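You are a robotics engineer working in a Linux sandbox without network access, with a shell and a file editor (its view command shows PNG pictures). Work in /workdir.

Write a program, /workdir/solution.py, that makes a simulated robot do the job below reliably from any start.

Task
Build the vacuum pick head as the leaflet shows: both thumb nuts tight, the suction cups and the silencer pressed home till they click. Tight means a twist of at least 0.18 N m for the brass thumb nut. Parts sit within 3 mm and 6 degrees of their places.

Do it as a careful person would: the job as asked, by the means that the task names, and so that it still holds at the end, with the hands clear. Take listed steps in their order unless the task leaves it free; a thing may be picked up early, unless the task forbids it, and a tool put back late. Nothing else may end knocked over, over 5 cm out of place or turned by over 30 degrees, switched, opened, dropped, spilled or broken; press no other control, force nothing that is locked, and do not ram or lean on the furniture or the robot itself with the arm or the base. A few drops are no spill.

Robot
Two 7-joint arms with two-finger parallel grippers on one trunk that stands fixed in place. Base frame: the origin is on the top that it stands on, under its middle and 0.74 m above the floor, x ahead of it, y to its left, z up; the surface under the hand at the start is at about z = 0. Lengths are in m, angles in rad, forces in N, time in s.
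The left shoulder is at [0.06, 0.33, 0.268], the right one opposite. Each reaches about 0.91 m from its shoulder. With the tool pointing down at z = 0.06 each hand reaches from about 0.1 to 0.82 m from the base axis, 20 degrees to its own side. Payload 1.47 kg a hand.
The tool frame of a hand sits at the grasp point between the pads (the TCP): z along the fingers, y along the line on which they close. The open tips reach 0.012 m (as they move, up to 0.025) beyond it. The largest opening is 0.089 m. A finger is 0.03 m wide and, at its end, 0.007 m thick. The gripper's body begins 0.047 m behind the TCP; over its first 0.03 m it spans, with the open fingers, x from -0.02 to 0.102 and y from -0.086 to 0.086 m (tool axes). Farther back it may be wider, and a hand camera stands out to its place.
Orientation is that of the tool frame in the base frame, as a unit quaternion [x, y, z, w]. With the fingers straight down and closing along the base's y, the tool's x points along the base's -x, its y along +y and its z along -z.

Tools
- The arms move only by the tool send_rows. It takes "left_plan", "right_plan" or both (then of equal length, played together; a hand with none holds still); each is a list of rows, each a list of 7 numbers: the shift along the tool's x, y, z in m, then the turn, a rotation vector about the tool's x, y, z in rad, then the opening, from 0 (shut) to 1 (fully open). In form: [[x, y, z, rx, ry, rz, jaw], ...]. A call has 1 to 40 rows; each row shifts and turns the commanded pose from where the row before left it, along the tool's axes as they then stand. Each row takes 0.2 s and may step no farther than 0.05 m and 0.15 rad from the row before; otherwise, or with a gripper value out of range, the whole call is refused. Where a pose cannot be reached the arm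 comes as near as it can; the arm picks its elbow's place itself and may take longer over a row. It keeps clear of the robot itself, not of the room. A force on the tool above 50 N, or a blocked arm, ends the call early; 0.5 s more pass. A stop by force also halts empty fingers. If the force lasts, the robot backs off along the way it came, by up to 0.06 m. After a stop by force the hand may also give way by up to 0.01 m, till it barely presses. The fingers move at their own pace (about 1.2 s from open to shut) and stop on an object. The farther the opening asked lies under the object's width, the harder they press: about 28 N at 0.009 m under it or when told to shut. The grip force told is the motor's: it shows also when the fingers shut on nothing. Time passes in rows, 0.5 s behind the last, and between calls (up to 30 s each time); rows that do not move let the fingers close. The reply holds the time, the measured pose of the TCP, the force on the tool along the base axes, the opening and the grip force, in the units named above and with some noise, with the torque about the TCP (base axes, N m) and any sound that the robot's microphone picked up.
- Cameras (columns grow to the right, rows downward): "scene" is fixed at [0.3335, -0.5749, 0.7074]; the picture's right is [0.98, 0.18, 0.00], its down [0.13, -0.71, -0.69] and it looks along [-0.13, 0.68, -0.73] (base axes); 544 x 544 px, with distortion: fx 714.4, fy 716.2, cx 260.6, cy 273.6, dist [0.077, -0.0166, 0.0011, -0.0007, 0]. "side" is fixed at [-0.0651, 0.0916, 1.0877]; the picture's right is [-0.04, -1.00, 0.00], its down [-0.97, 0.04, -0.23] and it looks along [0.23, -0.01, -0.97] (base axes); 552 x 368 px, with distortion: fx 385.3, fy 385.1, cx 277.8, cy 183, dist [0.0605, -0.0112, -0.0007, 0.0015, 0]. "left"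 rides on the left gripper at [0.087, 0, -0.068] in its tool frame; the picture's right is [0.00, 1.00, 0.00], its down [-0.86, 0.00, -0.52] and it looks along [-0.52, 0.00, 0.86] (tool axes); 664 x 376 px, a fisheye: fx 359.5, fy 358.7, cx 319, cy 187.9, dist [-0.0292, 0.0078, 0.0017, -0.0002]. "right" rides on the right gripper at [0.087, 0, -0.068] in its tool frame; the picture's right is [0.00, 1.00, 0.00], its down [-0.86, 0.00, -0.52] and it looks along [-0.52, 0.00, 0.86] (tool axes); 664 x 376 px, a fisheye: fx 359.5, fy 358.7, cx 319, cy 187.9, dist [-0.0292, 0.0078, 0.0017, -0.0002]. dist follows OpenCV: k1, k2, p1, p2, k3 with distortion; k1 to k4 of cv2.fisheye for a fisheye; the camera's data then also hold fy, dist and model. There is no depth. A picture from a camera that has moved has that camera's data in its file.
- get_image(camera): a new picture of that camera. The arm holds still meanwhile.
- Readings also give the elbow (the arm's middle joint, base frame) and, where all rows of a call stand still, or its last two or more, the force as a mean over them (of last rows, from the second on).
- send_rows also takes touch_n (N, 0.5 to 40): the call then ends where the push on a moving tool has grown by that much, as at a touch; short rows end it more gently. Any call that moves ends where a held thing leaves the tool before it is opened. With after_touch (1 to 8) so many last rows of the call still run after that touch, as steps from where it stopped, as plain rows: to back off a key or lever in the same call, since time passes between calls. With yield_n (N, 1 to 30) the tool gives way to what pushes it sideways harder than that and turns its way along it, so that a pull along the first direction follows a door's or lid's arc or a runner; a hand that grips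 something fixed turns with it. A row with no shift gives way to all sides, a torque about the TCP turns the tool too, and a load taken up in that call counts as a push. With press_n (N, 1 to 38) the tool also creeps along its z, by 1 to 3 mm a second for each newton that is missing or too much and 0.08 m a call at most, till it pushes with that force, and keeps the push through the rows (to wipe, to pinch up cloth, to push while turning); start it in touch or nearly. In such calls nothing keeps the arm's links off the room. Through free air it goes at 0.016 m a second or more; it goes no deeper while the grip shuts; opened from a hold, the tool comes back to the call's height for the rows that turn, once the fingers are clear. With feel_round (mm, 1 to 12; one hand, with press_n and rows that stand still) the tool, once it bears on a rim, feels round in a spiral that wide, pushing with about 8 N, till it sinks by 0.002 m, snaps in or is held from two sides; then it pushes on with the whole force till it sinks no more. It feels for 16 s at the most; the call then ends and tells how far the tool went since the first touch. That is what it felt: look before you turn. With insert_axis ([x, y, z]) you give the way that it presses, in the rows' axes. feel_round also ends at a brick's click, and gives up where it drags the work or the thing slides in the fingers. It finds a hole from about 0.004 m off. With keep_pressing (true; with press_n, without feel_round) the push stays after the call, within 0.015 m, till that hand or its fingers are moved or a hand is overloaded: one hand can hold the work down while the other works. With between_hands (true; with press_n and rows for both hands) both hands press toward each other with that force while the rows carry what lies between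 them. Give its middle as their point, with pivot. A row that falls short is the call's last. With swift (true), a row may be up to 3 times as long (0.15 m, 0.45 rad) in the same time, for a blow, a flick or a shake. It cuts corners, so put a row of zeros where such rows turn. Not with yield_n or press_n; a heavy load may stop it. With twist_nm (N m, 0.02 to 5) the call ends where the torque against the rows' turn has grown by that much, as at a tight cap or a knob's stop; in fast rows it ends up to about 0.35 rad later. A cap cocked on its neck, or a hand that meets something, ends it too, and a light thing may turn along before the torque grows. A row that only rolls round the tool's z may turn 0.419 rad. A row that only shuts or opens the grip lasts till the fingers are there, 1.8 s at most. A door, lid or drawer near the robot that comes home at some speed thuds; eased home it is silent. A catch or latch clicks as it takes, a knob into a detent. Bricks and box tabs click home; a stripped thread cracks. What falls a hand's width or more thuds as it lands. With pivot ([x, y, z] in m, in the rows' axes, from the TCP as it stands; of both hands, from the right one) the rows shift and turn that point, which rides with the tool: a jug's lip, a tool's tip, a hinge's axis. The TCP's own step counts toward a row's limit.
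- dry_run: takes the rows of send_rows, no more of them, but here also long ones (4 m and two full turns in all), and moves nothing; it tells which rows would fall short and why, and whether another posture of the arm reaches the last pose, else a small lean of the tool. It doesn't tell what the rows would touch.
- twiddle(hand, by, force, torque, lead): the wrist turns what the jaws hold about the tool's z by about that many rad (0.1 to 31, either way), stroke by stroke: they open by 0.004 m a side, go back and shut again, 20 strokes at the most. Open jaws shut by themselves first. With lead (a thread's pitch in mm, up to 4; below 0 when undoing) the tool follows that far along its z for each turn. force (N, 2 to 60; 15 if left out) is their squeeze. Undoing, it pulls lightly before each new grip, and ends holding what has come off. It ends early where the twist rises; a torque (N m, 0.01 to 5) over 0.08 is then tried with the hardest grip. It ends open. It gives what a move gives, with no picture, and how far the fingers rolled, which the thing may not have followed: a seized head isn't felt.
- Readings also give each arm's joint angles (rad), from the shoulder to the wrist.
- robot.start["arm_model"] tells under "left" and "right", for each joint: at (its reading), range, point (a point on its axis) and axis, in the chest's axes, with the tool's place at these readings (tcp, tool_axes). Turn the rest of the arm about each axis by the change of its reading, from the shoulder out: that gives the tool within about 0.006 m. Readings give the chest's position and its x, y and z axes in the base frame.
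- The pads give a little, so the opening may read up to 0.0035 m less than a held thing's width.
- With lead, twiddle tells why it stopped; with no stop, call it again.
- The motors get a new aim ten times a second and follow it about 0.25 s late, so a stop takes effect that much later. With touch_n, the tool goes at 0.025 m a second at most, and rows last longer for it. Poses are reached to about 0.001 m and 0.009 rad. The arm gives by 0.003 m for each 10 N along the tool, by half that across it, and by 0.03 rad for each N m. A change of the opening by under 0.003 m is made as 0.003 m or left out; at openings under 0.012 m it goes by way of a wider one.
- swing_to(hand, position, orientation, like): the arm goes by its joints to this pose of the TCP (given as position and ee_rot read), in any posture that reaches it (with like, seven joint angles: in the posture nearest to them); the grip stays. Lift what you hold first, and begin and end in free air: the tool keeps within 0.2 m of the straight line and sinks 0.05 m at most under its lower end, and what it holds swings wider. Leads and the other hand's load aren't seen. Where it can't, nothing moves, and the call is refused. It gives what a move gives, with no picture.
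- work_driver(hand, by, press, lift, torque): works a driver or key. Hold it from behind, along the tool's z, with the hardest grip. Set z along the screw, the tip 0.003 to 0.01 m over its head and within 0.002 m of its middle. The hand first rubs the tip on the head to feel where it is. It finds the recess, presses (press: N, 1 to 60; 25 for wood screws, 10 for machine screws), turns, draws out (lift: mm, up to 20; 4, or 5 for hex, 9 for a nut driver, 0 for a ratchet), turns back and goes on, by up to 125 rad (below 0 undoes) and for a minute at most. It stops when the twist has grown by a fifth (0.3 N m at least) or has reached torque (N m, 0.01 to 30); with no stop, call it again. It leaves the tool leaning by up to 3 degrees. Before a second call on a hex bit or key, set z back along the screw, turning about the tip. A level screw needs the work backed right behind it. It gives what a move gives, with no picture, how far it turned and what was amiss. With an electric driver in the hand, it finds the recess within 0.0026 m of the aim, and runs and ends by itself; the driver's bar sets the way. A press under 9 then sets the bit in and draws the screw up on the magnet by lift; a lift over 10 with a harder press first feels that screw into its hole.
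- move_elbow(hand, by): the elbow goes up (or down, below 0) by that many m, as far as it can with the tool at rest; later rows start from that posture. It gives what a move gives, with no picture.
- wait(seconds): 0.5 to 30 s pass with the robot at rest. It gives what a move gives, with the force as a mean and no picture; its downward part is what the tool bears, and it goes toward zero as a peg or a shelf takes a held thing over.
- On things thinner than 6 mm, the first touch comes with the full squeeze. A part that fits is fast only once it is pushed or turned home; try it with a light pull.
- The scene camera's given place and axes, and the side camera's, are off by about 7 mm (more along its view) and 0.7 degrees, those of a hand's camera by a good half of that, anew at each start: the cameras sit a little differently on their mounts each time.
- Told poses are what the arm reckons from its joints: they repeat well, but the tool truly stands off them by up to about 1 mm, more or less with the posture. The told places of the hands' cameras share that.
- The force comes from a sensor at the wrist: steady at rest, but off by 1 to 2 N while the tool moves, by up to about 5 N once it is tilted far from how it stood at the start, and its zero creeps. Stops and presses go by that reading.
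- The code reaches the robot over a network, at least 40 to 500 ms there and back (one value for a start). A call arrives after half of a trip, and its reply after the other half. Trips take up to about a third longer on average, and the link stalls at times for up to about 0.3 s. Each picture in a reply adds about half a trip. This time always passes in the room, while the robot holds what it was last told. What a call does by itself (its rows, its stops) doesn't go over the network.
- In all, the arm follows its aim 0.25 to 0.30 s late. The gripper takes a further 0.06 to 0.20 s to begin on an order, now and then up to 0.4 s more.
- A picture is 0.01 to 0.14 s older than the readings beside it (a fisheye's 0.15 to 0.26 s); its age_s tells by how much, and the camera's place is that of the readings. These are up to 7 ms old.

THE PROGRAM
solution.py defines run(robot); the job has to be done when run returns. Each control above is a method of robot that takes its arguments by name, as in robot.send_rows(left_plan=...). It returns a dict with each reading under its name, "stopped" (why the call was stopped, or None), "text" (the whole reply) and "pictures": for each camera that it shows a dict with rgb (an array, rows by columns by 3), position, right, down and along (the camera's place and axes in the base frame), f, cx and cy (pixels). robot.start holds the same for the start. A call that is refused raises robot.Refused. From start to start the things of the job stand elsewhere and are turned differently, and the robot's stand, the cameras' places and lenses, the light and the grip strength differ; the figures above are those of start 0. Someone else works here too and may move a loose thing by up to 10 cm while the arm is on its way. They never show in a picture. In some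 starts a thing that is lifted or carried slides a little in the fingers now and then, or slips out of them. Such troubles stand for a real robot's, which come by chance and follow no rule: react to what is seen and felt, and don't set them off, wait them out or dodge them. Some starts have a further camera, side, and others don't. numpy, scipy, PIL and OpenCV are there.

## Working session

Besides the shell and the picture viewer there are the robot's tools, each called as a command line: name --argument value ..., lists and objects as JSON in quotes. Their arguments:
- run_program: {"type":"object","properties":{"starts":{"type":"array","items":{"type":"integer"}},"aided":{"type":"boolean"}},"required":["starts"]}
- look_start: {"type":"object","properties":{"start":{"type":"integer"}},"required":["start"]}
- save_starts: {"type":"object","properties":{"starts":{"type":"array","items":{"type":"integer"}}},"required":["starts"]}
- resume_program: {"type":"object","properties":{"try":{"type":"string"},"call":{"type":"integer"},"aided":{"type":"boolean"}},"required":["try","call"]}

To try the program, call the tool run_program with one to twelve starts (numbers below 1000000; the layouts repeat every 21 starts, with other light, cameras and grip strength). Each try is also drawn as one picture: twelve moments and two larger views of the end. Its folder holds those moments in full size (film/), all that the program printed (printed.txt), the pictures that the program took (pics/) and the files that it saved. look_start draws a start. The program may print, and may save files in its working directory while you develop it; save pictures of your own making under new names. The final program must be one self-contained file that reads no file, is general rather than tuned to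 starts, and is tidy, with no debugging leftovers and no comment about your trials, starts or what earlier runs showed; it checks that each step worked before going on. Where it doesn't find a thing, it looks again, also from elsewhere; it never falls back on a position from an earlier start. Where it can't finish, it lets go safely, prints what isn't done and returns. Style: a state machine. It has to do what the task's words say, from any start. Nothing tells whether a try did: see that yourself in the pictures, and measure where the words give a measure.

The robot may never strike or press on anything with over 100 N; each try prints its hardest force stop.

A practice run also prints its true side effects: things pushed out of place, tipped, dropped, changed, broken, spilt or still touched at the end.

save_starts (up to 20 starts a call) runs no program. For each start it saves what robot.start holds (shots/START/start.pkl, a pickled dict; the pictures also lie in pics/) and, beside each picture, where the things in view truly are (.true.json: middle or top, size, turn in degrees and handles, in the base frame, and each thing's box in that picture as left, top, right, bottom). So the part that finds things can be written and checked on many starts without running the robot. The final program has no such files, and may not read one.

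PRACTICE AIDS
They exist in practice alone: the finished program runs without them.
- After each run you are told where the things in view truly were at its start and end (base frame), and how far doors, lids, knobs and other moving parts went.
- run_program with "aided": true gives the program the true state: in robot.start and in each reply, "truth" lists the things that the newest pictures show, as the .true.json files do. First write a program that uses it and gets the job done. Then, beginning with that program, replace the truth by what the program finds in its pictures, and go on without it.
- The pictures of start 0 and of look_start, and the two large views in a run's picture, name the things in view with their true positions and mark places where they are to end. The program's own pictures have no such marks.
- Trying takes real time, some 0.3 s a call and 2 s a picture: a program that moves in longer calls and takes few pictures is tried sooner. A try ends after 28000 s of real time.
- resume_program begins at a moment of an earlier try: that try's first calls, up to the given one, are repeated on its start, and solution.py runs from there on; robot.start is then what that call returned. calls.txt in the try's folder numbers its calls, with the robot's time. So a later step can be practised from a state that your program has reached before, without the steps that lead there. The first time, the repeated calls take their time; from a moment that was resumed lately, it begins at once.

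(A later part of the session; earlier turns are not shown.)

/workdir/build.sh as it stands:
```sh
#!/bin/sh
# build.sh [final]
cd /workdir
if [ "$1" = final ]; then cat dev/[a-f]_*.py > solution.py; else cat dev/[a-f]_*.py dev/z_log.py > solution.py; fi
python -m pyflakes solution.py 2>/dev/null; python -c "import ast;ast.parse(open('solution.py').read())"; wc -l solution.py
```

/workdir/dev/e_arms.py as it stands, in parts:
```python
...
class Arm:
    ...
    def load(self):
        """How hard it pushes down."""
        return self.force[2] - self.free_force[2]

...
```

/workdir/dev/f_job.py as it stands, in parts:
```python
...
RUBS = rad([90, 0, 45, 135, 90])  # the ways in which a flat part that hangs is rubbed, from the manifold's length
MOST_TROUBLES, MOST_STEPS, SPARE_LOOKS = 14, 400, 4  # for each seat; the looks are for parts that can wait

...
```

resume_program --try "046_start234" --call 597 --aided true

```text
start 234: the program ran to its end; ended at 1412 s after 96 calls; force stops 0; side effects: none; picture: runs/050_start234/film.png
truly, at the start (base frame, m): sintered filter middle [0.078, 0.139, 0.007], turned -96.0 degrees; hard gasket middle [0.028, 0.544, 0.016], turned -81.0 degrees; cup plate middle [0.197, 0.53, 0.01], turned 126.0 degrees; brass thumb nut middle [0.346, 0.025, 0.008], turned -5.0 degrees; brass thumb nut middle [0.242, 0.197, 0.008], turned -164.0 degrees; suction cup middle [0.026, 0.1, 0.012], turned 113.0 degrees; suction cup middle [0.337, 0.311, 0.012], turned 30.0 degrees; suction cup middle [0.007, 0.183, 0.012], turned -136.0 degrees; suction cup middle [0.207, -0.224, 0.012], turned 1.0 degrees; suction cup middle [0.02, -0.143, 0.012], turned 19.0 degrees; plug-in silencer middle [0.073, -0.02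, 0.02], turned -38.0 degrees; pick head leaflet middle [0.53, 0.207, 0.133], turned -98.0 degrees; peg board middle [0.25, -0.075, 0.011], turned -90.0 degrees; vacuum manifold middle [0.16, 0.234, 0.024], turned -90.0 degrees; plate rest middle [0.072, 0.551, 0.007], turned -81.0 degrees
truly, at the end (base frame, m): sintered filter middle [0.337, -0.152, 0.021], turned -92.0 degrees; hard gasket middle [0.337, -0.152, 0.026], turned -91.0 degrees; cup plate middle [0.337, -0.151, 0.038], turned 89.0 degrees; brass thumb nut middle [0.346, 0.025, 0.008], turned -5.0 degrees; brass thumb nut middle [0.242, 0.197, 0.008], turned -164.0 degrees; suction cup middle [0.026, 0.1, 0.012], turned 113.0 degrees; suction cup middle [0.337, 0.311, 0.012], turned 30.0 degrees; suction cup middle [0.007, 0.183, 0.012], turned -136.0 degrees; suction cup middle [0.207, -0.224, 0.012], turned 1.0 degrees; suction cup middle [0.02, -0.143, 0.012], turned 19.0 degrees; plug-in silencer middle [0.073, -0.02, 0.02], turned -38.0 degrees
[1312 p1] RELEASE: the gasket is not home
Done: gasket over the studs (seen)
Done: cup plate over the studs (seen)
The pick head is built.
clock 1412.1 pictures 10 cpu 10
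```

```bash
cd /workdir; cp -r dev dev_bak_1940; grep -E "^ *[0-9.]+ [A-Z]|TROUBLE|errand" runs/050_start234/trace.txt | cut -c1-120 | head -30 | tr '\n' ';' | tr -s ' '; echo; cd runs/046_start233; ls pics/*.png | wc -l; python - <<'EOF'
import glob,json,os,cv2,numpy as np
fs=[f for f in sorted(glob.glob('pics/*.png'),key=lambda f:int(os.path.basename(f).split('_')[0]))][4:]
for n,f in enumerate(fs):
    j=json.load(open(f[:-3]+'json'))
    if n>=24: print(n,os.path.basename(f)[:-4],np.round(j['position'],2).tolist(),end=' | ')
EOF
```

```text
 1240.9 CHOOSE; 1240.9 errand left gasket att 0 -> gasket over the studs cost 1.3 open 0.064 lean 7 [0.3294 -0.1544 0.0510] [0.3293 -; 1240.9 GRASP; 1248.7 LAY_IN; 1307.7 RELEASE; 1311.9 TROUBLE RELEASE the gasket is not home; 1311.9 RECOVER; 1315.1 CHOOSE; 1315.1 errand left gasket att 0 -> gasket over the studs cost 1.3 open 0.064 lean 7 [0.3291 -0.1543 0.0512] [0.3290 -; 1315.1 GRASP; 1322.1 LIFT_OFF; 1326.5 CARRY; 1329.4 SET_DOWN; 1334.6 RELEASE; 1338.8 CHOOSE; 1338.8 errand left gasket att 0 -> gasket over the studs cost 1.0 open 0.064 lean 0 [0.4197 -0.1605 0.0223] [0.3366 -; 1338.8 GRASP; 1347.9 CARRY; 1350.2 LAY_IN; 1356.5 RELEASE; 1360.7 CHOOSE; 1360.7 errand left cup plate att 0 -> cup plate over the studs cost 1.8 open 0.064 lean 0 [0.1966 0.5310 0.0223] [0.3; 1360.7 APPROACH; 1370.7 CHOOSE; 1370.7 errand left cup plate att 0 -> cup plate over the studs cost 1.9 open 0.064 lean 0 [0.1966 0.5301 0.0223] [0.3; 1370.7 GRASP; 1381.7 CARRY; 1388.4 LAY_IN; 1398.5 RELEASE; 1402.8 CHOOSE;
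118
24 252_right [-0.01, 0.11, 0.19] | 25 262_right [0.37, -0.16, 0.22] | 26 302_right [0.32, -0.22, 0.22] | 27 307_right [0.25, -0.19, 0.19] | 28 315_right [0.35, -0.09, 0.23] | 29 330_right [0.35, -0.08, 0.23] | 30 333_right [0.24, -0.12, 0.16] | 31 343_right [0.43, -0.02, 0.2] | 32 348_right [0.5, -0.04, 0.23] | 33 378_right [0.5, -0.04, 0.23] | 34 382_right [0.5, -0.17, 0.2] | 35 385_right [0.5, -0.17, 0.2] | 36 390_right [0.51, -0.09, 0.27] | 37 394_right [0.36, -0.06, 0.24] | 38 401_right [0.36, -0.05, 0.24] | 39 411_left [0.36, -0.05, 0.24] | 40 414_left [0.36, -0.05, 0.24] | 41 418_left [0.35, -0.04, 0.27] | 42 422_left [0.14, 0.08, 0.2] | 43 425_left [0.34, -0.04, 0.34] | 44 429_left [0.18, 0.15, 0.2] | 45 437_left [0.41, -0.18, 0.24] | 46 440_left [0.33, -0.21, 0.21] | 47 448_left [0.33, -0.21, 0.21] | 48 451_left [0.48, -0.15, 0.22] | 49 454_left [0.48, -0.15, 0.22] | 50 457_left [0.48, -0.15, 0.22] | 51 461_left [0.49, -0.03, 0.23] | 52 465_left [0.41, -0.03, 0.25] | 53 469_left [0.41, -0.03, 0.25] | 54 472_left [0.42, -0.19, 0.21] | 55 475_left [0.42, -0.19, 0.21] | 56 479_left [0.39, -0.16, 0.21] | 57 484_left [0.44, -0.06, 0.25] | 58 493_right [0.41, -0.03, 0.25] | 59 496_right [0.41, -0.03, 0.25] | 60 500_right [0.41, -0.03, 0.25] | 61 503_right [0.47, -0.0, 0.22] | 62 511_right [0.46, 0.0, 0.21] | 63 520_left [0.44, -0.06, 0.25] | 64 523_left [0.36, 0.01, 0.2] | 65 526_left [0.36, 0.01, 0.2] | 66 529_left [0.34, -0.07, 0.19] | 67 532_left [0.36, -0.11, 0.21] | 68 541_left [0.44, -0.08, 0.25] | 69 554_left [0.44, -0.08, 0.24] | 70 558_left [0.4, -0.0, 0.27] | 71 561_left [0.4, 0.0, 0.34] | 72 564_left [0.42, -0.05, 0.34] | 73 568_left [0.49, -0.17, 0.21] | 74 571_left [0.49, -0.17, 0.21] | 75 574_left [0.37, -0.06, 0.25] | 76 585_left [0.36, -0.05, 0.24]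 | 77 594_right [0.46, -0.05, 0.25] | 78 622_right [0.47, -0.05, 0.25] | 79 625_right [0.49, 0.02, 0.21] | 80 628_right [0.49, 0.02, 0.21] | 81 632_right [0.41, -0.13, 0.25] | 82 637_right [0.41, -0.21, 0.17] | 83 640_right [0.41, -0.21, 0.17] | 84 644_right [0.49, -0.14, 0.27] | 85 648_right [0.43, -0.06, 0.25] | 86 656_left [0.47, -0.05, 0.25] | 87 661_left [0.43, -0.06, 0.25] | 88 665_left [0.47, -0.05, 0.25] | 89 693_left [0.47, -0.05, 0.25] | 90 697_left [0.35, -0.12, 0.23] | 91 723_left [0.36, -0.13, 0.23] | 92 726_left [0.42, -0.09, 0.26] | 93 755_left [0.42, -0.09, 0.26] | 94 759_left [0.17, 0.2, 0.2] | 95 767_left [0.41, -0.2, 0.24] | 96 792_left [0.41, -0.2, 0.24] | 97 797_left [0.36, -0.14, 0.23] | 98 826_left [0.37, -0.16, 0.23] | 99 830_left [0.36, -0.05, 0.24] | 100 840_left [0.29, -0.08, 0.2] | 101 847_left [0.29, -0.08, 0.2] | 102 851_left [0.02, 0.12, 0.2] | 103 859_left [0.4, -0.23, 0.24] | 104 887_left [0.4, -0.23, 0.24] | 105 890_left [0.36, -0.01, 0.2] | 106 900_left [0.32, -0.22, 0.12] | 107 907_left [0.32, -0.22, 0.13] | 108 911_left [0.38, -0.16, 0.19] | 109 919_left [0.39, -0.29, 0.23] | 110 939_left [0.39, -0.28, 0.23] | 111 942_left [0.14, 0.02, 0.22] | 112 950_left [0.36, -0.34, 0.23] | 113 992_left [0.36, -0.34, 0.23] | 
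```

```bash
cd /workdir/runs/046_start233; python - <<'EOF'
import glob,json,os,cv2,numpy as np
fs=[f for f in sorted(glob.glob('pics/*.png'),key=lambda f:int(os.path.basename(f).split('_')[0]))][4:]
ims=[]
for n in [32,33,34,36,37,38,39,42,44,45,46,48,52,54,56,58,61,62,64,66]:
    im=cv2.imread(fs[n]);im=cv2.resize(im,None,fx=.72,fy=.72,interpolation=cv2.INTER_AREA);cv2.putText(im,str(n),(5,20),0,.7,(0,255,255),2);ims.append(im)
cv2.imwrite('/workdir/tmp/m.png',np.vstack([np.hstack(ims[i:i+4]) for i in range(0,20,4)]))
EOF
```

```text
(no output)
```

View /workdir/tmp/m.png

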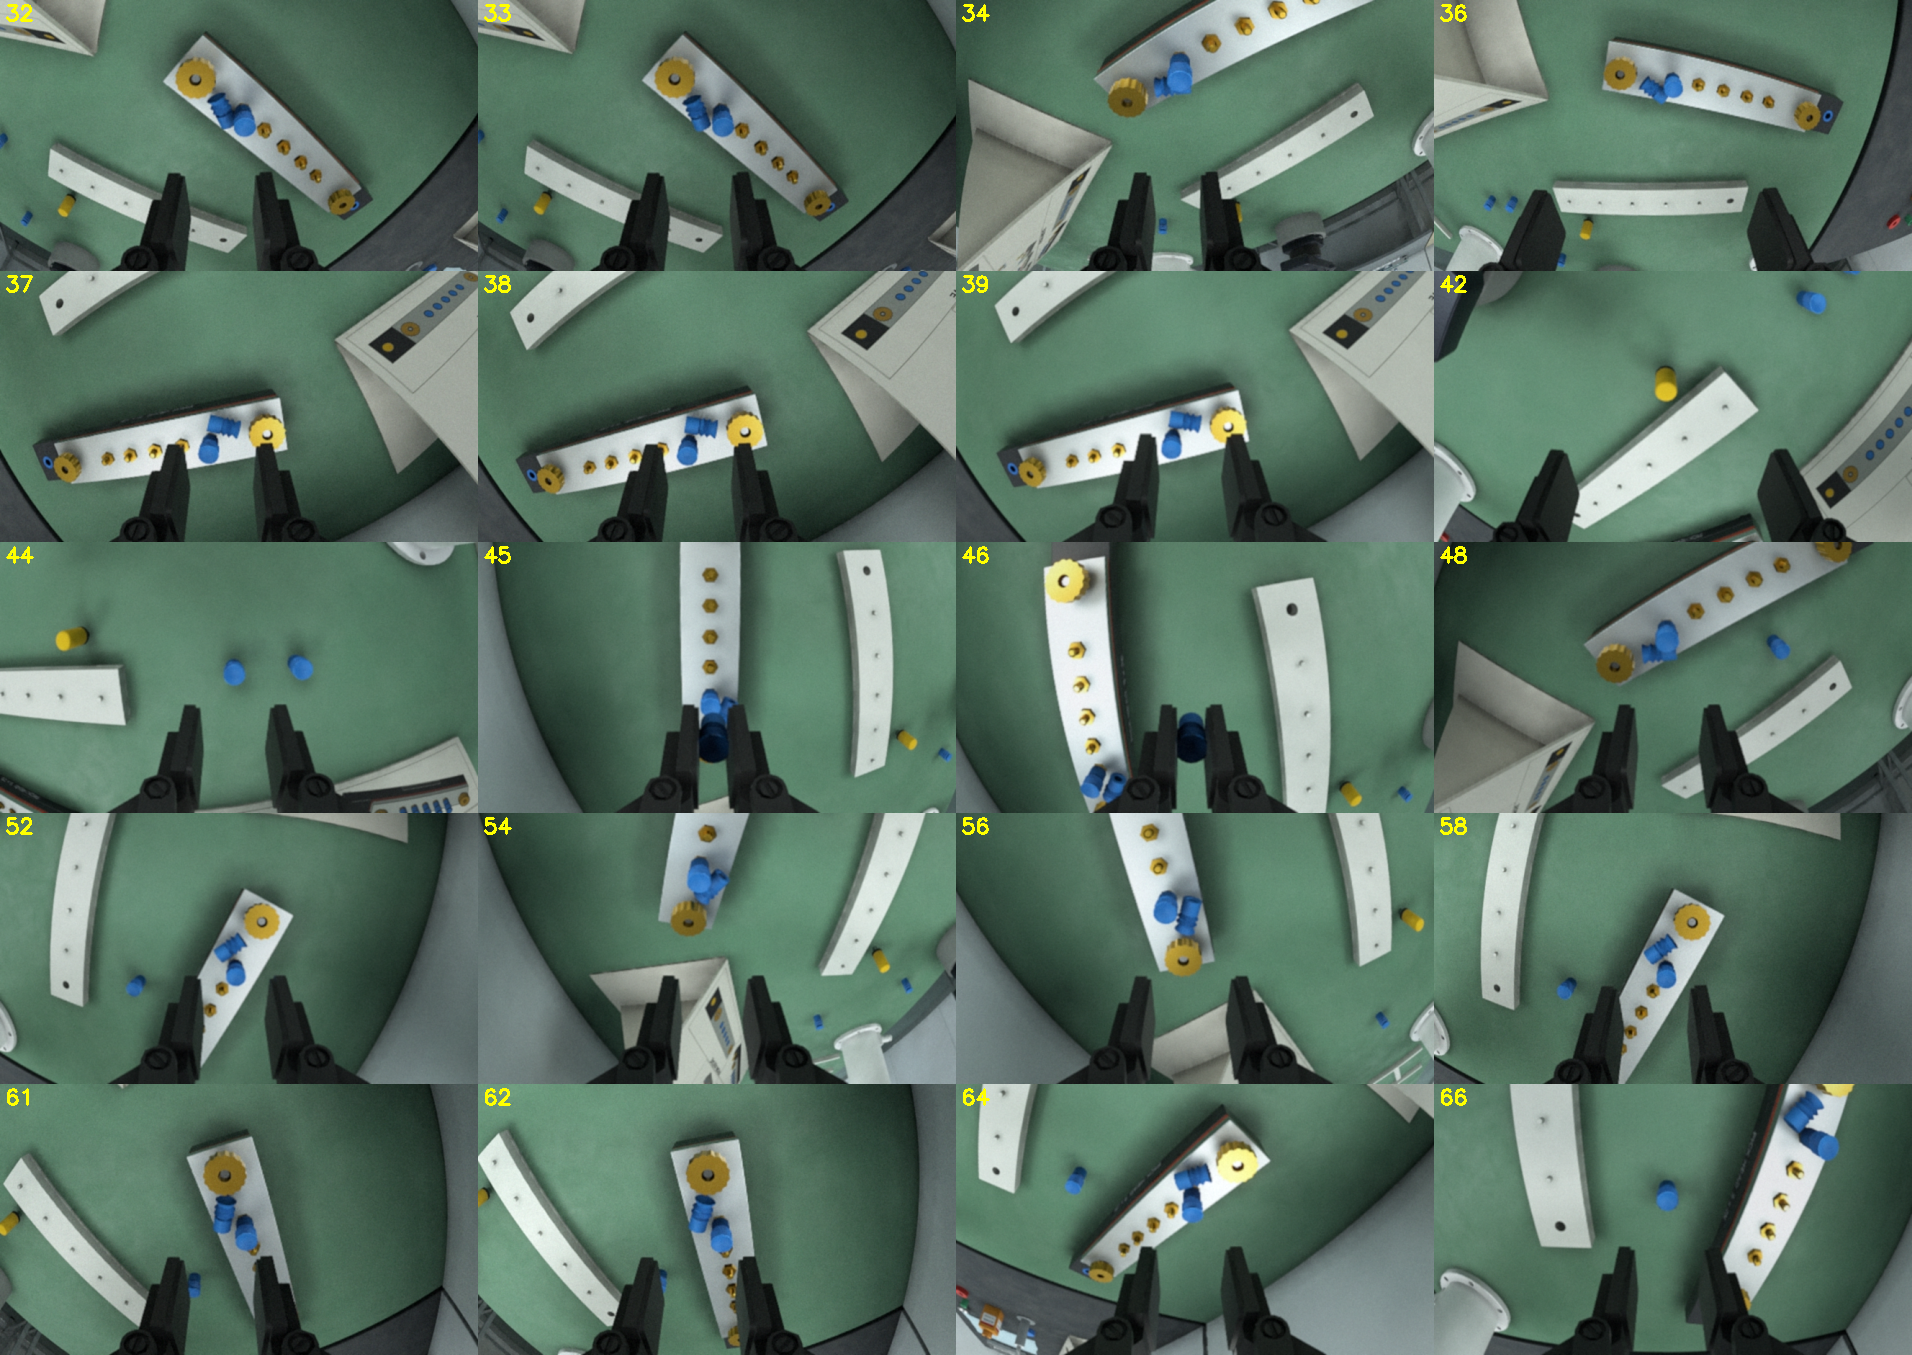

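```bash
cd /workdir; export OMP_NUM_THREADS=1; sed -i 's/^MOST_TROUBLES, MOST_STEPS, SPARE_LOOKS = 14, 400, 4/MOST_TROUBLES, MOST_STEPS, SPARE_LOOKS = 22, 600, 4/' dev/f_job.py; ./build.sh && (P=0.3 python tmp/smoke.py 6 2>&1 | grep -v "^Done\|not in the fingers\|does not show" | tail -22); ./build.sh final; awk 'length>120' solution.py | wc -l; diff tmp/solution_final_1735.py solution.py; cp solution.py tmp/solution_final_1945.py
```

```text
2510 solution.py
LAY_IN: the gasket does not find its way in
LAY_IN: the gasket does not find its way in
LAY_IN: the gasket does not find its way in
RELEASE: the gasket is not home
LAY_IN: the cup plate does not find its way in
RELEASE: the suction cup is not home
INSERT: the suction cup does not find its way in
INSERT: the suction cup does not find its way in
The pick head is built.
6 calls 527
2441 solution.py
0
397a398,402
>     @property
>     def span(self):
>         """How far from its middle a flat part bears if it hangs at one end."""
>         return 0.86 * self.kind.half_length
> 
400c405
<         return abs(place[2, 3] - self.home) + abs(place[2, 0]) * 0.86 * self.kind.half_length < 0.0048
---
>         return abs(place[2, 3] - self.home) + abs(place[2, 0]) * self.span < 0.0048
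1161,1162c1166,1167
<             places += [lifted(rise) @ seat.place @ about(1, side * rise / 0.097)
<                        for rise in (0.005, 0.011) for side in (1, -1)]
---
>             places += [lifted(rise, -side * shift) @ seat.place @ about(1, side * rise / seat.span)
>                        for rise, shift in ((0.005, 0), (0.005, 0.005), (0.011, 0)) for side in (1, -1)]
1165c1170,1171
<                          Solids.of(self.things)) for place in places), key=lambda found: found.quality)
---
>                          Solids.of(self.things)) for place in places),
>                     key=lambda found: found.quality - 0.5 * abs(found.frame[2, 0]))
1170c1176,1178
<             manifold.fitted[seat] = lifted(place[2, 3], seat.x) @ about(1, -np.arcsin(place[2, 0]))
---
>             measured = lifted(place[2, 3], seat.x) @ about(1, -np.arcsin(place[2, 0]))
>             half_matched = kind in (FILTER, GASKET) and found.quality < 0.7
>             manifold.fitted[seat] = lifted(seat.sunk, seat.x) if half_matched else measured
1951c1959
< MOST_TROUBLES, MOST_STEPS, SPARE_LOOKS = 14, 400, 4  # for each seat; the looks are for parts that can wait
---
> MOST_TROUBLES, MOST_STEPS, SPARE_LOOKS = 22, 600, 4  # for each seat; the looks are for parts that can wait
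1965a1974
>     LIFT_OFF = enum.auto()   # take a flat part that stays askew off again, to begin anew from the table
1986c1995
<         self.troubles = self.steps = self.looks = self.hovers = self.tries = 0
---
>         self.troubles = self.steps = self.looks = self.retakes = self.hovers = self.tries = 0
2087c2096
<         self.troubles = self.steps = self.looks = 0
---
>         self.troubles = self.steps = self.looks = self.retakes = 0
2228c2237,2238
<             return State.INSERT if kind.round else State.LAY_IN
---
>             self.retakes += 1
>             return State.INSERT if kind.round else State.LAY_IN if self.retakes % 2 else State.LIFT_OFF
2308a2319,2327
> 
>     def lift_off(self):
>         errand = self.errand
>         self.way_out = [withdrawn(errand.pick, RISE, 0), withdrawn(errand.pick)]
>         if self.arm.feel(self.way_out[0], 4 + WEIGHT.get(errand.thing.kind, 0)):
>             return State.LAY_IN
>         self.back_off()
>         self.errand = self.planner.renewed(replace(errand, seat=None, target=None), self.manifold)
>         return State.CARRY
```

run_program --starts '[242,243,244,245,246,247,248,250,251,252,253,255]' --aided false

```text
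start 242: the program ran to its end; ended at 1290 s after 633 calls; force stops 0; side effects: none; picture: runs/051_start242/film.png
truly, at the start (base frame, m): sintered filter middle [0.028, 0.161, 0.007], turned -107.0 degrees; hard gasket middle [0.039, 0.569, 0.016], turned -80.0 degrees; cup plate middle [0.145, 0.562, 0.024], turned 88.0 degrees; brass thumb nut middle [0.079, 0.053, 0.008], turned -105.0 degrees; brass thumb nut middle [0.308, 0.106, 0.008], turned -174.0 degrees; suction cup middle [0.077, 0.051, 0.028], turned -140.0 degrees; suction cup middle [0.083, -0.047, 0.012], turned 33.0 degrees; suction cup middle [0.301, -0.084, 0.012], turned 148.0 degrees; suction cup middle [0.223, -0.005, 0.028], turned 72.0 degrees; suction cup middle [0.346, 0.06, 0.012], turned 155.0 degrees; plug-in silencer middle [0.165, -0.17, 0.02], turned -126.0 degrees; pick head leaflet middle [0.507, 0.345, 0.133], turned -103.0 degrees; peg board middle [0.23, -0.11, 0.011], turned -90.0 degrees; vacuum manifold middle [0.16, 0.235, 0.024], turned -90.0 degrees; plate rest middle [0.083, 0.577, 0.007], turned -80.0 degrees
truly, at the end (base frame, m): sintered filter middle [0.363, -0.114, 0.021], turned 58.0 degrees; hard gasket middle [0.364, -0.114, 0.026], turned -122.0 degrees; cup plate middle [0.364, -0.114, 0.038], turned 59.0 degrees; brass thumb nut middle [0.415, -0.031, 0.044], turned -51.0 degrees; brass thumb nut middle [0.313, -0.196, 0.044], turned 162.0 degrees; suction cup middle [0.377, -0.093, 0.052], turned -169.0 degrees; suction cup middle [0.39, -0.072, 0.052], turned 0.0 degrees; suction cup middle [0.351, -0.135, 0.052], turned 116.0 degrees; suction cup middle [0.364, -0.114, 0.052], turned 11.0 degrees; suction cup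 middle [0.338, -0.157, 0.052], turned 107.0 degrees; plug-in silencer middle [0.44, 0.011, 0.035], turned -113.0 degrees
Done: filter in its pocket (seen)
Done: gasket over the studs (seen)
Done: cup plate over the studs (seen)
Done: thumb nut 1 tight (0.38 N m)
Done: thumb nut 2 tight (0.32 N m)
Done: suction cup 1 clicked home (heard)
Done: suction cup 2 clicked home (heard)
Done: suction cup 3 clicked home (heard)
CHOOSE: the suction cup does not show clearly
CHOOSE: the suction cup does not show clearly
Done: suction cup 4 clicked home (heard)
GRASP: the fingers shut on 0.0000 m instead of the suction cup
GRASP: the arm cannot go all the way down
GRASP: the arm cannot go all the way down
CHOOSE: the suction cup does not show clearly
GRASP: the arm cannot go all the way down
GRASP: the arm cannot go all the way down
GRASP: the arm cannot go all the way down
CHOOSE: the suction cup does not show clearly
GRASP: a move fell short
Done: suction cup 5 clicked home (heard)
Done: silencer clicked home (heard)
The pick head is built.

start 243: the program ran to its end; ended at 734 s after 435 calls; force stops 0; side effects: none; picture: runs/051_start243/film.png
truly, at the start (base frame, m): sintered filter middle [0.303, 0.26, 0.007], turned 119.0 degrees; hard gasket middle [0.232, -0.056, 0.016], turned 117.0 degrees; cup plate middle [0.14, -0.071, 0.024], turned 96.0 degrees; brass thumb nut middle [0.116, 0.178, 0.008], turned -121.0 degrees; brass thumb nut middle [0.291, 0.633, 0.008], turned 129.0 degrees; suction cup middle [0.149, 0.541, 0.007], turned -71.0 degrees; suction cup middle [0.335, 0.336, 0.012], turned 89.0 degrees; suction cup middle [0.314, 0.48, 0.012], turned -29.0 degrees; suction cup middle [0.322, 0.558, 0.012], turned -153.0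 degrees; suction cup middle [0.292, 0.42, 0.012], turned 135.0 degrees; plug-in silencer middle [0.029, 0.665, 0.02], turned 113.0 degrees; vacuum manifold middle [0.19, 0.265, 0.024], turned 90.0 degrees; plate rest middle [0.192, -0.077, 0.007], turned 117.0 degrees
truly, at the end (base frame, m): sintered filter middle [0.303, 0.036, 0.021], turned 106.0 degrees; hard gasket middle [0.304, 0.036, 0.026], turned 105.0 degrees; cup plate middle [0.304, 0.036, 0.038], turned 105.0 degrees; brass thumb nut middle [0.278, 0.13, 0.044], turned -110.0 degrees; brass thumb nut middle [0.329, -0.057, 0.044], turned 98.0 degrees; suction cup middle [0.29, 0.084, 0.052], turned -60.0 degrees; suction cup middle [0.317, -0.012, 0.052], turned 105.0 degrees; suction cup middle [0.297, 0.06, 0.052], turned -44.0 degrees; suction cup middle [0.304, 0.036, 0.052], turned 91.0 degrees; suction cup middle [0.31, 0.012, 0.052], turned 135.0 degrees; plug-in silencer middle [0.265, 0.177, 0.035], turned 70.0 degrees; pick head leaflet middle [-0.15, 0.383, 0.133], turned 94.0 degrees
Done: filter in its pocket (seen)
Done: gasket over the studs (seen)
Done: cup plate over the studs (seen)
Done: thumb nut 1 tight (0.34 N m)
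Done: thumb nut 2 tight (0.31 N m)
Done: suction cup 1 clicked home (heard)
Done: suction cup 2 clicked home (heard)
Done: suction cup 3 clicked home (heard)
Done: suction cup 4 clicked home (heard)
Done: suction cup 5 clicked home (heard)
Done: silencer clicked home (heard)
The pick head is built.

start 244: the program ran to its end; ended at 777 s after 463 calls; force stops 0; side effects: none; picture: runs/051_start244/film.png
truly, at the start (base frame, m): sintered filter middle [0.06, -0.496, 0.007], turned 52.0 degrees; hard gasket middle [0.11, 0.109, 0.016], turned -81.0 degrees; cup plate middle [0.231, 0.168, 0.023], turned -92.0 degrees; brass thumb nut middle [0.26, -0.169, 0.008], turned 9.0 degrees; brass thumb nut middle [0.33, -0.378, 0.008], turned 5.0 degrees; suction cup middle [-0.011, -0.219, 0.012], turned -82.0 degrees; suction cup middle [0.105, -0.234, 0.012], turned -57.0 degrees; suction cup middle [0.146, -0.415, 0.012], turned 83.0 degrees; suction cup middle [0.301, -0.537, 0.012], turned -148.0 degrees; suction cup middle [0.265, -0.634, 0.012], turned -96.0 degrees; plug-in silencer middle [0.302, -0.612, 0.02], turned 57.0 degrees; pick head leaflet middle [0.468, -0.187, 0.133], turned -90.0 degrees; vacuum manifold middle [0.16, -0.165, 0.024], turned -90.0 degrees; peg board middle [0.232, -0.499, 0.011], turned -90.0 degrees; plate rest middle [0.154, 0.116, 0.007], turned -81.0 degrees; shipper leaflet middle [0.861, -0.115, 0.133], turned 90.0 degrees
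truly, at the end (base frame, m): sintered filter middle [0.328, 0.124, 0.021], turned 75.0 degrees; hard gasket middle [0.327, 0.124, 0.026], turned -105.0 degrees; cup plate middle [0.327, 0.125, 0.038], turned 75.0 degrees; brass thumb nut middle [0.353, 0.217, 0.044], turned 94.0 degrees; brass thumb nut middle [0.302, 0.03, 0.044], turned 45.0 degrees; suction cup middle [0.334, 0.149, 0.052], turned -69.0 degrees; suction cup middle [0.34, 0.173, 0.052], turned 168.0 degrees; suction cup middle [0.327, 0.125, 0.052], turned -126.0 degrees; suction cup middle [0.314, 0.076, 0.052], turned -119.0 degrees; suction cup middle [0.321, 0.101, 0.052], turned -7.0 degrees; plug-in silencer middle [0.289, -0.017, 0.035], turned 71.0 degrees
Done: filter in its pocket (seen)
Done: gasket over the studs (seen)
Done: cup plate over the studs (seen)
Done: thumb nut 1 tight (0.31 N m)
Done: thumb nut 2 tight (0.31 N m)
Done: suction cup 1 clicked home (heard)
Done: suction cup 2 clicked home (heard)
Done: suction cup 3 clicked home (heard)
Done: suction cup 4 clicked home (heard)
Done: suction cup 5 clicked home (heard)
Done: silencer clicked home (heard)
The pick head is built.

start 245: the program ran to its end; ended at 699 s after 442 calls; force stops 0; side effects: none; picture: runs/051_start245/film.png
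truly, at the start (base frame, m): sintered filter middle [0.208, 0.075, 0.007], turned -121.0 degrees; hard gasket middle [0.285, -0.48, 0.016], turned 98.0 degrees; cup plate middle [0.196, -0.492, 0.024], turned 98.0 degrees; brass thumb nut middle [0.032, -0.136, 0.008], turned 113.0 degrees; brass thumb nut middle [0.26, -0.045, 0.008], turned 4.0 degrees; suction cup middle [0.165, -0.021, 0.012], turned 132.0 degrees; suction cup middle [0.282, -0.215, 0.012], turned -89.0 degrees; suction cup middle [0.016, 0.104, 0.012], turned 21.0 degrees; suction cup middle [0.14, 0.137, 0.012], turned -147.0 degrees; suction cup middle [0.3, 0.008, 0.012], turned 55.0 degrees; plug-in silencer middle [0.171, 0.214, 0.02], turned -117.0 degrees; plate rest middle [0.241, -0.486, 0.007], turned 98.0 degrees; vacuum manifold middle [0.19, -0.185, 0.024], turned 90.0 degrees
truly, at the end (base frame, m): sintered filter middle [0.128, -0.647, 0.021], turned 164.0 degrees; hard gasket middle [0.127, -0.647, 0.026], turned -16.0 degrees; cup plate middle [0.127, -0.646, 0.038], turned 164.0 degrees; brass thumb nut middle [0.034, -0.62, 0.044], turned -103.0 degrees; brass thumb nut middle [0.221, -0.673, 0.044], turned -15.0 degrees; suction cup middle [0.151, -0.653, 0.052], turned 100.0 degrees; suction cup middle [0.175, -0.66, 0.052], turned -120.0 degrees; suction cup middle [0.103, -0.639, 0.052], turned -27.0 degrees; suction cup middle [0.079, -0.633, 0.052], turned 33.0 degrees; suction cup middle [0.127, -0.646, 0.052], turned 38.0 degrees; plug-in silencer middle [-0.013, -0.607, 0.035], turned -118.0 degrees; dispenser pump middle [0.065, 0.76, 0.064], turned 90.0 degrees
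Done: filter in its pocket (seen)
Done: gasket over the studs (seen)
Done: cup plate over the studs (seen)
Done: thumb nut 1 tight (0.36 N m)
Done: thumb nut 2 tight (0.31 N m)
Done: suction cup 1 clicked home (heard)
Done: suction cup 2 clicked home (heard)
Done: suction cup 3 clicked home (heard)
Done: suction cup 4 clicked home (heard)
Done: suction cup 5 clicked home (heard)
Done: silencer clicked home (heard)
The pick head is built.

start 246: the program ran to its end; ended at 795 s after 514 calls; force stops 0; side effects: none; picture: runs/051_start246/film.png
truly, at the start (base frame, m): sintered filter middle [0.173, -0.43, 0.007], turned -105.0 degrees; hard gasket middle [0.18, 0.347, 0.016], turned -91.0 degrees; cup plate middle [0.331, 0.389, 0.017], turned -89.0 degrees; brass thumb nut middle [0.082, -0.053, 0.008], turned -32.0 degrees; brass thumb nut middle [0.054, -0.225, 0.008], turned -63.0 degrees; suction cup middle [0.216, -0.268, 0.012], turned 141.0 degrees; suction cup middle [0.294, -0.322, 0.012], turned 36.0 degrees; suction cup middle [0.272, -0.016, 0.012], turned -107.0 degrees; suction cup middle [0.297, -0.093, 0.012], turned 91.0 degrees; suction cup middle [0.009, -0.112, 0.012], turned -158.0 degrees; plug-in silencer middle [0.089, -0.151, 0.02], turned -79.0 degrees; pick head leaflet middle [0.503, -0.035, 0.133], turned -80.0 degrees; peg board middle [0.25, -0.275, 0.011], turned -90.0 degrees; vacuum manifold middle [0.16, 0.034, 0.024], turned -90.0 degrees
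truly, at the end (base frame, m): hard gasket middle [0.202, 0.083, 0.026], turned 90.0 degrees; cup plate middle [0.202, 0.083, 0.038], turned -90.0 degrees; brass thumb nut middle [0.203, 0.181, 0.044], turned -51.0 degrees; brass thumb nut middle [0.201, -0.013, 0.044], turned -67.0 degrees; suction cup middle [0.202, 0.058, 0.052], turned -146.0 degrees; suction cup middle [0.201, 0.033, 0.052], turned 125.0 degrees; suction cup middle [0.202, 0.133, 0.052], turned -107.0 degrees; suction cup middle [0.202, 0.108, 0.052], turned 120.0 degrees; suction cup middle [0.202, 0.083, 0.052], turned -103.0 degrees; plug-in silencer middle [0.201, -0.062, 0.035], turned -65.0 degrees
CARRY: the filter does not show in the fingers as it should
CARRY: the filter does not show in the fingers as it should
Done: filter in its pocket (seen)
Done: gasket over the studs (seen)
GRASP: the fingers met something above the cup plate
Done: cup plate over the studs (seen)
Done: thumb nut 1 tight (0.35 N m)
Done: thumb nut 2 tight (0.34 N m)
Done: suction cup 1 clicked home (heard)
Done: suction cup 2 clicked home (heard)
Done: suction cup 3 clicked home (heard)
Done: suction cup 4 clicked home (heard)
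Done: suction cup 5 clicked home (heard)
Done: silencer clicked home (heard)
The pick head is built.

start 247: the program ran to its end; ended at 930 s after 568 calls; force stops 0; side effects: none; picture: runs/051_start247/film.png
truly, at the start (base frame, m): sintered filter middle [0.121, -0.716, 0.007], turned 48.0 degrees; hard gasket middle [0.129, 0.064, 0.016], turned -97.0 degrees; cup plate middle [0.238, 0.085, 0.024], turned 86.0 degrees; brass thumb nut middle [0.059, -0.246, 0.008], turned -69.0 degrees; brass thumb nut middle [0.116, -0.562, 0.008], turned 72.0 degrees; suction cup middle [0.114, -0.25, 0.012], turned -13.0 degrees; suction cup middle [0.211, -0.717, 0.012], turned 39.0 degrees; suction cup middle [0.229, -0.716, 0.012], turned 97.0 degrees; suction cup middle [0.336, -0.683, 0.012], turned -23.0 degrees; suction cup middle [0.043, -0.647, 0.012], turned -44.0 degrees; plug-in silencer middle [0.058, -0.496, 0.02], turned -152.0 degrees; pick head leaflet middle [0.429, -0.135, 0.133], turned -103.0 degrees; peg board middle [0.243, -0.547, 0.011], turned -98.0 degrees; plate rest middle [0.173, 0.059, 0.007], turned -97.0 degrees; vacuum manifold middle [0.16, -0.266, 0.024], turned -90.0 degrees
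truly, at the end (base frame, m): sintered filter middle [0.319, 0.184, 0.021], turned -90.0 degrees; hard gasket middle [0.32, 0.184, 0.026], turned 90.0 degrees; cup plate middle [0.32, 0.184, 0.038], turned 90.0 degrees; brass thumb nut middle [0.32, 0.087, 0.044], turned -44.0 degrees; brass thumb nut middle [0.32, 0.281, 0.044], turned 116.0 degrees; suction cup middle [0.32, 0.234, 0.052], turned -135.0 degrees; suction cup middle [0.32, 0.159, 0.052], turned 116.0 degrees; suction cup middle [0.32, 0.134, 0.052], turned 60.0 degrees; suction cup middle [0.32, 0.209, 0.052], turned 110.0 degrees; suction cup middle [0.32, 0.184, 0.052], turned 46.0 degrees; plug-in silencer middle [0.32, 0.038, 0.035], turned -136.0 degrees
GRASP: the fingers met something above the manifold
GRASP: the fingers shut on 0.0000 m instead of the filter
Done: filter in its pocket (seen)
LAY_IN: the gasket does not find its way in
Done: gasket over the studs (seen)
Done: cup plate over the studs (seen)
Done: thumb nut 1 tight (0.31 N m)
Done: thumb nut 2 tight (0.39 N m)
Done: suction cup 1 clicked home (heard)
Done: suction cup 2 clicked home (heard)
Done: suction cup 3 clicked home (heard)
Done: suction cup 4 clicked home (heard)
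Done: suction cup 5 clicked home (heard)
Done: silencer clicked home (heard)
The pick head is built.

start 248: the program ran to its end; ended at 880 s after 513 calls; force stops 0; side effects: none; picture: runs/051_start248/film.png
truly, at the start (base frame, m): sintered filter middle [0.217, 0.207, 0.007], turned 95.0 degrees; hard gasket middle [0.058, 0.548, 0.016], turned -63.0 degrees; cup plate middle [0.171, 0.628, 0.021], turned -58.0 degrees; brass thumb nut middle [0.157, -0.087, 0.008], turned 115.0 degrees; brass thumb nut middle [0.385, -0.162, 0.008], turned 24.0 degrees; suction cup middle [0.247, 0.3, 0.012], turned -128.0 degrees; suction cup middle [0.267, 0.101, 0.012], turned 180.0 degrees; suction cup middle [0.312, 0.056, 0.012], turned -114.0 degrees; suction cup middle [0.267, 0.197, 0.012], turned 151.0 degrees; suction cup middle [0.009, -0.146, 0.012], turned -179.0 degrees; plug-in silencer middle [0.343, -0.041, 0.02], turned 167.0 degrees; pick head leaflet middle [0.404, 0.306, 0.133], turned -90.0 degrees; peg board middle [0.25, -0.075, 0.011], turned -90.0 degrees
truly, at the end (base frame, m): sintered filter middle [0.318, -0.193, 0.021], turned 90.0 degrees; hard gasket middle [0.319, -0.193, 0.026], turned -90.0 degrees; cup plate middle [0.32, -0.193, 0.038], turned -91.0 degrees; brass thumb nut middle [0.319, -0.291, 0.044], turned 36.0 degrees; brass thumb nut middle [0.32, -0.097, 0.044], turned 20.0 degrees; suction cup middle [0.32, -0.243, 0.052], turned 8.0 degrees; suction cup middle [0.32, -0.193, 0.052], turned -151.0 degrees; suction cup middle [0.32, -0.168, 0.052], turned -114.0 degrees; suction cup middle [0.32, -0.218, 0.052], turned -180.0 degrees; suction cup middle [0.321, -0.143, 0.052], turned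 -120.0 degrees; plug-in silencer middle [0.319, -0.34, 0.035], turned -178.0 degrees
Done: filter in its pocket (seen)
Done: gasket over the studs (seen)
Done: cup plate over the studs (seen)
Done: thumb nut 1 tight (0.33 N m)
Done: thumb nut 2 tight (0.32 N m)
Done: suction cup 1 clicked home (heard)
Done: suction cup 2 clicked home (heard)
Done: suction cup 3 clicked home (heard)
Done: suction cup 4 clicked home (heard)
Done: suction cup 5 clicked home (heard)
Done: silencer clicked home (heard)
The pick head is built.

start 250: the program ran to its end; ended at 765 s after 477 calls; force stops 0; side effects: none; picture: runs/051_start250/film.png
truly, at the start (base frame, m): sintered filter middle [0.087, 0.634, 0.007], turned -84.0 degrees; hard gasket middle [0.201, -0.105, 0.016], turned 100.0 degrees; cup plate middle [0.327, -0.041, 0.01], turned -83.0 degrees; brass thumb nut middle [-0.008, 0.186, 0.008], turned -156.0 degrees; brass thumb nut middle [0.261, 0.318, 0.008], turned -152.0 degrees; suction cup middle [0.317, 0.614, 0.012], turned 86.0 degrees; suction cup middle [0.247, 0.659, 0.012], turned 94.0 degrees; suction cup middle [0.003, 0.231, 0.012], turned -161.0 degrees; suction cup middle [0.173, 0.637, 0.028], turned 31.0 degrees; suction cup middle [0.137, 0.67, 0.012], turned -82.0 degrees; plug-in silencer middle [0.025, 0.516, 0.02], turned 133.0 degrees; peg board middle [0.186, 0.576, 0.011], turned 87.0 degrees; vacuum manifold middle [0.19, 0.215, 0.024], turned 90.0 degrees; plate rest middle [0.157, -0.113, 0.007], turned 100.0 degrees
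truly, at the end (base frame, m): sintered filter middle [0.249, 0.142, 0.021], turned -120.0 degrees; hard gasket middle [0.249, 0.141, 0.026], turned 60.0 degrees; cup plate middle [0.249, 0.14, 0.038], turned -120.0 degrees; brass thumb nut middle [0.297, 0.225, 0.044], turned -176.0 degrees; brass thumb nut middle [0.201, 0.057, 0.044], turned 174.0 degrees; suction cup middle [0.237, 0.119, 0.052], turned 11.0 degrees; suction cup middle [0.262, 0.162, 0.052], turned -26.0 degrees; suction cup middle [0.224, 0.097, 0.052], turned -161.0 degrees; suction cup middle [0.249, 0.14, 0.052], turned -89.0 degrees; suction cup middle [0.274, 0.184, 0.052], turned 160.0 degrees; plug-in silencer middle [0.322, 0.268, 0.035], turned 134.0 degrees
Done: filter in its pocket (seen)
CARRY: the gasket does not show in the fingers as it should
CARRY: the gasket does not show in the fingers as it should
Done: gasket over the studs (seen)
Done: cup plate over the studs (seen)
Done: thumb nut 1 tight (0.36 N m)
Done: thumb nut 2 tight (0.37 N m)
Done: suction cup 1 clicked home (heard)
Done: suction cup 2 clicked home (heard)
Done: suction cup 3 clicked home (heard)
Done: suction cup 4 clicked home (heard)
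Done: suction cup 5 clicked home (heard)
Done: silencer clicked home (heard)
The pick head is built.

start 251: the program ran to its end; ended at 909 s after 529 calls; force stops 0; side effects: none; picture: runs/051_start251/film.png
truly, at the start (base frame, m): sintered filter middle [0.022, 0.106, 0.007], turned 148.0 degrees; hard gasket middle [0.12, 0.598, 0.016], turned -103.0 degrees; cup plate middle [0.205, 0.616, 0.024], turned 72.0 degrees; brass thumb nut middle [0.113, -0.19, 0.008], turned 50.0 degrees; brass thumb nut middle [0.211, -0.242, 0.008], turned -116.0 degrees; suction cup middle [0.158, -0.006, 0.012], turned -26.0 degrees; suction cup middle [0.293, 0.236, 0.012], turned 40.0 degrees; suction cup middle [0.329, 0.048, 0.012], turned -47.0 degrees; suction cup middle [0.057, 0.074, 0.025], turned 161.0 degrees; suction cup middle [0.261, 0.078, 0.028], turned -10.0 degrees; plug-in silencer middle [0.062, -0.072, 0.02], turned 146.0 degrees; pick head leaflet middle [0.515, 0.168, 0.133], turned -89.0 degrees; peg board middle [0.269, -0.021, 0.011], turned -92.0 degrees; plate rest middle [0.164, 0.588, 0.007], turned -103.0 degrees; vacuum manifold middle [0.16, 0.235, 0.024], turned -90.0 degrees
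truly, at the end (base frame, m): sintered filter middle [0.339, -0.118, 0.021], turned 90.0 degrees; hard gasket middle [0.339, -0.118, 0.026], turned 90.0 degrees; cup plate middle [0.34, -0.118, 0.038], turned -90.0 degrees; brass thumb nut middle [0.34, -0.214, 0.044], turned 75.0 degrees; brass thumb nut middle [0.339, -0.02, 0.044], turned -85.0 degrees; suction cup middle [0.34, -0.118, 0.052], turned -41.0 degrees; suction cup middle [0.34, -0.143, 0.052], turned -19.0 degrees; suction cup middle [0.339, -0.068, 0.052], turned -77.0 degrees; suction cup middle [0.34, -0.168, 0.052], turned 105.0 degrees; suction cup middle [0.339, -0.093, 0.052], turned -84.0 degrees; plug-in silencer middle [0.34, -0.263, 0.035], turned -122.0 degrees
Done: filter in its pocket (seen)
Done: gasket over the studs (seen)
Done: cup plate over the studs (seen)
Done: thumb nut 1 tight (0.25 N m)
Done: thumb nut 2 tight (0.32 N m)
Done: suction cup 1 clicked home (heard)
Done: suction cup 2 clicked home (heard)
Done: suction cup 3 clicked home (heard)
GRASP: the fingers shut on 0.0000 m instead of the suction cup
Done: suction cup 4 clicked home (heard)
Done: suction cup 5 clicked home (heard)
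Done: silencer clicked home (heard)
The pick head is built.

start 252: the program ran to its end; ended at 635 s after 396 calls; force stops 0; side effects: none; picture: runs/051_start252/film.png
truly, at the start (base frame, m): sintered filter middle [0.086, 0.188, 0.007], turned 98.0 degrees; hard gasket middle [0.146, 0.509, 0.016], turned -104.0 degrees; cup plate middle [0.284, 0.415, 0.017], turned 62.0 degrees; brass thumb nut middle [0.329, -0.019, 0.008], turned -9.0 degrees; brass thumb nut middle [0.071, 0.05, 0.008], turned 70.0 degrees; suction cup middle [0.009, 0.226, 0.012], turned 172.0 degrees; suction cup middle [0.343, -0.138, 0.012], turned 131.0 degrees; suction cup middle [0.281, 0.267, 0.012], turned 166.0 degrees; suction cup middle [0.159, -0.252, 0.012], turned 103.0 degrees; suction cup middle [0.091, 0.023, 0.007], turned 29.0 degrees; plug-in silencer middle [0.079, -0.158, 0.02], turned -20.0 degrees; pick head leaflet middle [0.482, 0.109, 0.133], turned -94.0 degrees; plate rest middle [0.19, 0.498, 0.007], turned -104.0 degrees; peg board middle [0.25, -0.075, 0.011], turned -90.0 degrees
truly, at the end (base frame, m): sintered filter middle [0.317, 0.039, 0.015], turned 44.0 degrees; hard gasket middle [0.146, 0.509, 0.016], turned -104.0 degrees; cup plate middle [0.284, 0.415, 0.017], turned 62.0 degrees; brass thumb nut middle [0.329, -0.019, 0.008], turned -9.0 degrees; brass thumb nut middle [0.071, 0.05, 0.008], turned 70.0 degrees; suction cup middle [0.009, 0.226, 0.012], turned 172.0 degrees; suction cup middle [0.343, -0.138, 0.012], turned 131.0 degrees; suction cup middle [0.281, 0.267, 0.012], turned 166.0 degrees; suction cup middle [0.159, -0.252, 0.012], turned 103.0 degrees; suction cup middle [0.091, 0.023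, 0.007], turned 29.0 degrees; plug-in silencer middle [0.079, -0.158, 0.02], turned -20.0 degrees
CARRY: the manifold is not in the fingers
CARRY: the manifold does not show clearly
CARRY: the manifold does not show clearly
CARRY: the manifold does not show clearly
CARRY: the manifold does not show clearly
CARRY: the manifold does not show clearly
CARRY: the manifold does not show clearly
CARRY: the manifold does not show clearly
CARRY: the manifold does not show clearly
CARRY: the manifold does not show clearly
CARRY: the manifold does not show clearly
CARRY: the manifold does not show clearly
CARRY: the manifold does not show clearly
CARRY: the manifold does not show clearly
CARRY: the manifold does not show clearly
CARRY: the manifold does not show clearly
CARRY: the manifold does not show clearly
CARRY: the manifold does not show clearly
CARRY: the manifold does not show clearly
CARRY: the manifold does not show clearly
CARRY: the manifold does not show clearly
CARRY: the manifold does not show clearly
CARRY: the manifold does not show clearly
Not done: filter in its pocket, gasket over the studs, cup plate over the studs, thumb nut 1 tight, thumb nut 2 tight, suction cup 1 clicked home, suction cup 2 clicked home, suction cup 3 clicked home, suction cup 4 clicked home, suction cup 5 clicked home, silencer clicked home

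start 253: the program ran to its end; ended at 747 s after 493 calls; force stops 0; side effects: none; picture: runs/051_start253/film.png
truly, at the start (base frame, m): sintered filter middle [0.029, -0.634, 0.007], turned 47.0 degrees; hard gasket middle [0.211, 0.042, 0.016], turned -73.0 degrees; cup plate middle [0.265, 0.109, 0.022], turned 120.0 degrees; brass thumb nut middle [0.059, -0.444, 0.008], turned -12.0 degrees; brass thumb nut middle [0.083, -0.497, 0.008], turned 74.0 degrees; suction cup middle [0.251, -0.654, 0.012], turned -31.0 degrees; suction cup middle [0.101, -0.222, 0.012], turned -8.0 degrees; suction cup middle [0.117, -0.672, 0.012], turned 9.0 degrees; suction cup middle [0.331, -0.317, 0.012], turned 12.0 degrees; suction cup middle [0.082, -0.615, 0.012], turned -77.0 degrees; plug-in silencer middle [0.22, -0.302, 0.02], turned -167.0 degrees; pick head leaflet middle [0.516, -0.243, 0.133], turned -93.0 degrees; peg board middle [0.217, -0.632, 0.011], turned -97.0 degrees; plate rest middle [0.254, 0.055, 0.007], turned -73.0 degrees; vacuum manifold middle [0.16, -0.266, 0.024], turned -90.0 degrees
truly, at the end (base frame, m): sintered filter middle [0.265, -0.138, 0.021], turned -180.0 degrees; hard gasket middle [0.265, -0.138, 0.026], turned -180.0 degrees; cup plate middle [0.264, -0.139, 0.038], turned -180.0 degrees; brass thumb nut middle [0.362, -0.138, 0.044], turned 43.0 degrees; brass thumb nut middle [0.168, -0.139, 0.044], turned 99.0 degrees; suction cup middle [0.264, -0.139, 0.052], turned 134.0 degrees; suction cup middle [0.314, -0.138, 0.052], turned -52.0 degrees; suction cup middle [0.214, -0.139, 0.052], turned -170.0 degrees; suction cup middle [0.289, -0.139, 0.052], turned 12.0 degrees; suction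 cup middle [0.239, -0.139, 0.052], turned -62.0 degrees; plug-in silencer middle [0.119, -0.139, 0.035], turned -137.0 degrees
Done: filter in its pocket (seen)
Done: gasket over the studs (seen)
CARRY: the cup plate does not show in the fingers as it should
CARRY: the cup plate does not show in the fingers as it should
Done: cup plate over the studs (seen)
Done: thumb nut 1 tight (0.33 N m)
Done: thumb nut 2 tight (0.42 N m)
Done: suction cup 1 clicked home (heard)
Done: suction cup 2 clicked home (heard)
Done: suction cup 3 clicked home (heard)
Done: suction cup 4 clicked home (heard)
Done: suction cup 5 clicked home (heard)
Done: silencer clicked home (heard)
The pick head is built.

start 255: the program ran to its end; ended at 706 s after 440 calls; force stops 0; side effects: none; picture: runs/051_start255/film.png
truly, at the start (base frame, m): sintered filter middle [0.078, 0.139, 0.007], turned -96.0 degrees; hard gasket middle [0.028, 0.544, 0.016], turned -81.0 degrees; cup plate middle [0.197, 0.53, 0.01], turned 126.0 degrees; brass thumb nut middle [0.346, 0.025, 0.008], turned -5.0 degrees; brass thumb nut middle [0.242, 0.197, 0.008], turned -164.0 degrees; suction cup middle [0.026, 0.1, 0.012], turned 113.0 degrees; suction cup middle [0.337, 0.311, 0.012], turned 30.0 degrees; suction cup middle [0.007, 0.183, 0.012], turned -136.0 degrees; suction cup middle [0.207, -0.224, 0.012], turned 1.0 degrees; suction cup middle [0.02, -0.143, 0.012], turned 19.0 degrees; plug-in silencer middle [0.073, -0.02, 0.02], turned -38.0 degrees; pick head leaflet middle [0.53, 0.207, 0.133], turned -98.0 degrees; peg board middle [0.25, -0.075, 0.011], turned -90.0 degrees; plate rest middle [0.072, 0.551, 0.007], turned -81.0 degrees; vacuum manifold middle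 [0.16, 0.234, 0.024], turned -90.0 degrees
truly, at the end (base frame, m): sintered filter middle [0.339, -0.205, 0.021], turned -90.0 degrees; hard gasket middle [0.339, -0.204, 0.026], turned -90.0 degrees; cup plate middle [0.339, -0.204, 0.038], turned 90.0 degrees; brass thumb nut middle [0.339, -0.301, 0.044], turned -53.0 degrees; brass thumb nut middle [0.339, -0.107, 0.044], turned -153.0 degrees; suction cup middle [0.339, -0.204, 0.052], turned -158.0 degrees; suction cup middle [0.339, -0.154, 0.052], turned 30.0 degrees; suction cup middle [0.339, -0.179, 0.052], turned -2.0 degrees; suction cup middle [0.339, -0.254, 0.052], turned 31.0 degrees; suction cup middle [0.339, -0.229, 0.052], turned 95.0 degrees; plug-in silencer middle [0.339, -0.058, 0.035], turned 36.0 degrees
Done: filter in its pocket (seen)
Done: gasket over the studs (seen)
Done: cup plate over the studs (seen)
Done: thumb nut 1 tight (0.32 N m)
Done: thumb nut 2 tight (0.31 N m)
Done: suction cup 1 clicked home (heard)
Done: suction cup 2 clicked home (heard)
Done: suction cup 3 clicked home (heard)
Done: suction cup 4 clicked home (heard)
Done: suction cup 5 clicked home (heard)
Done: silencer clicked home (heard)
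The pick head is built.
```

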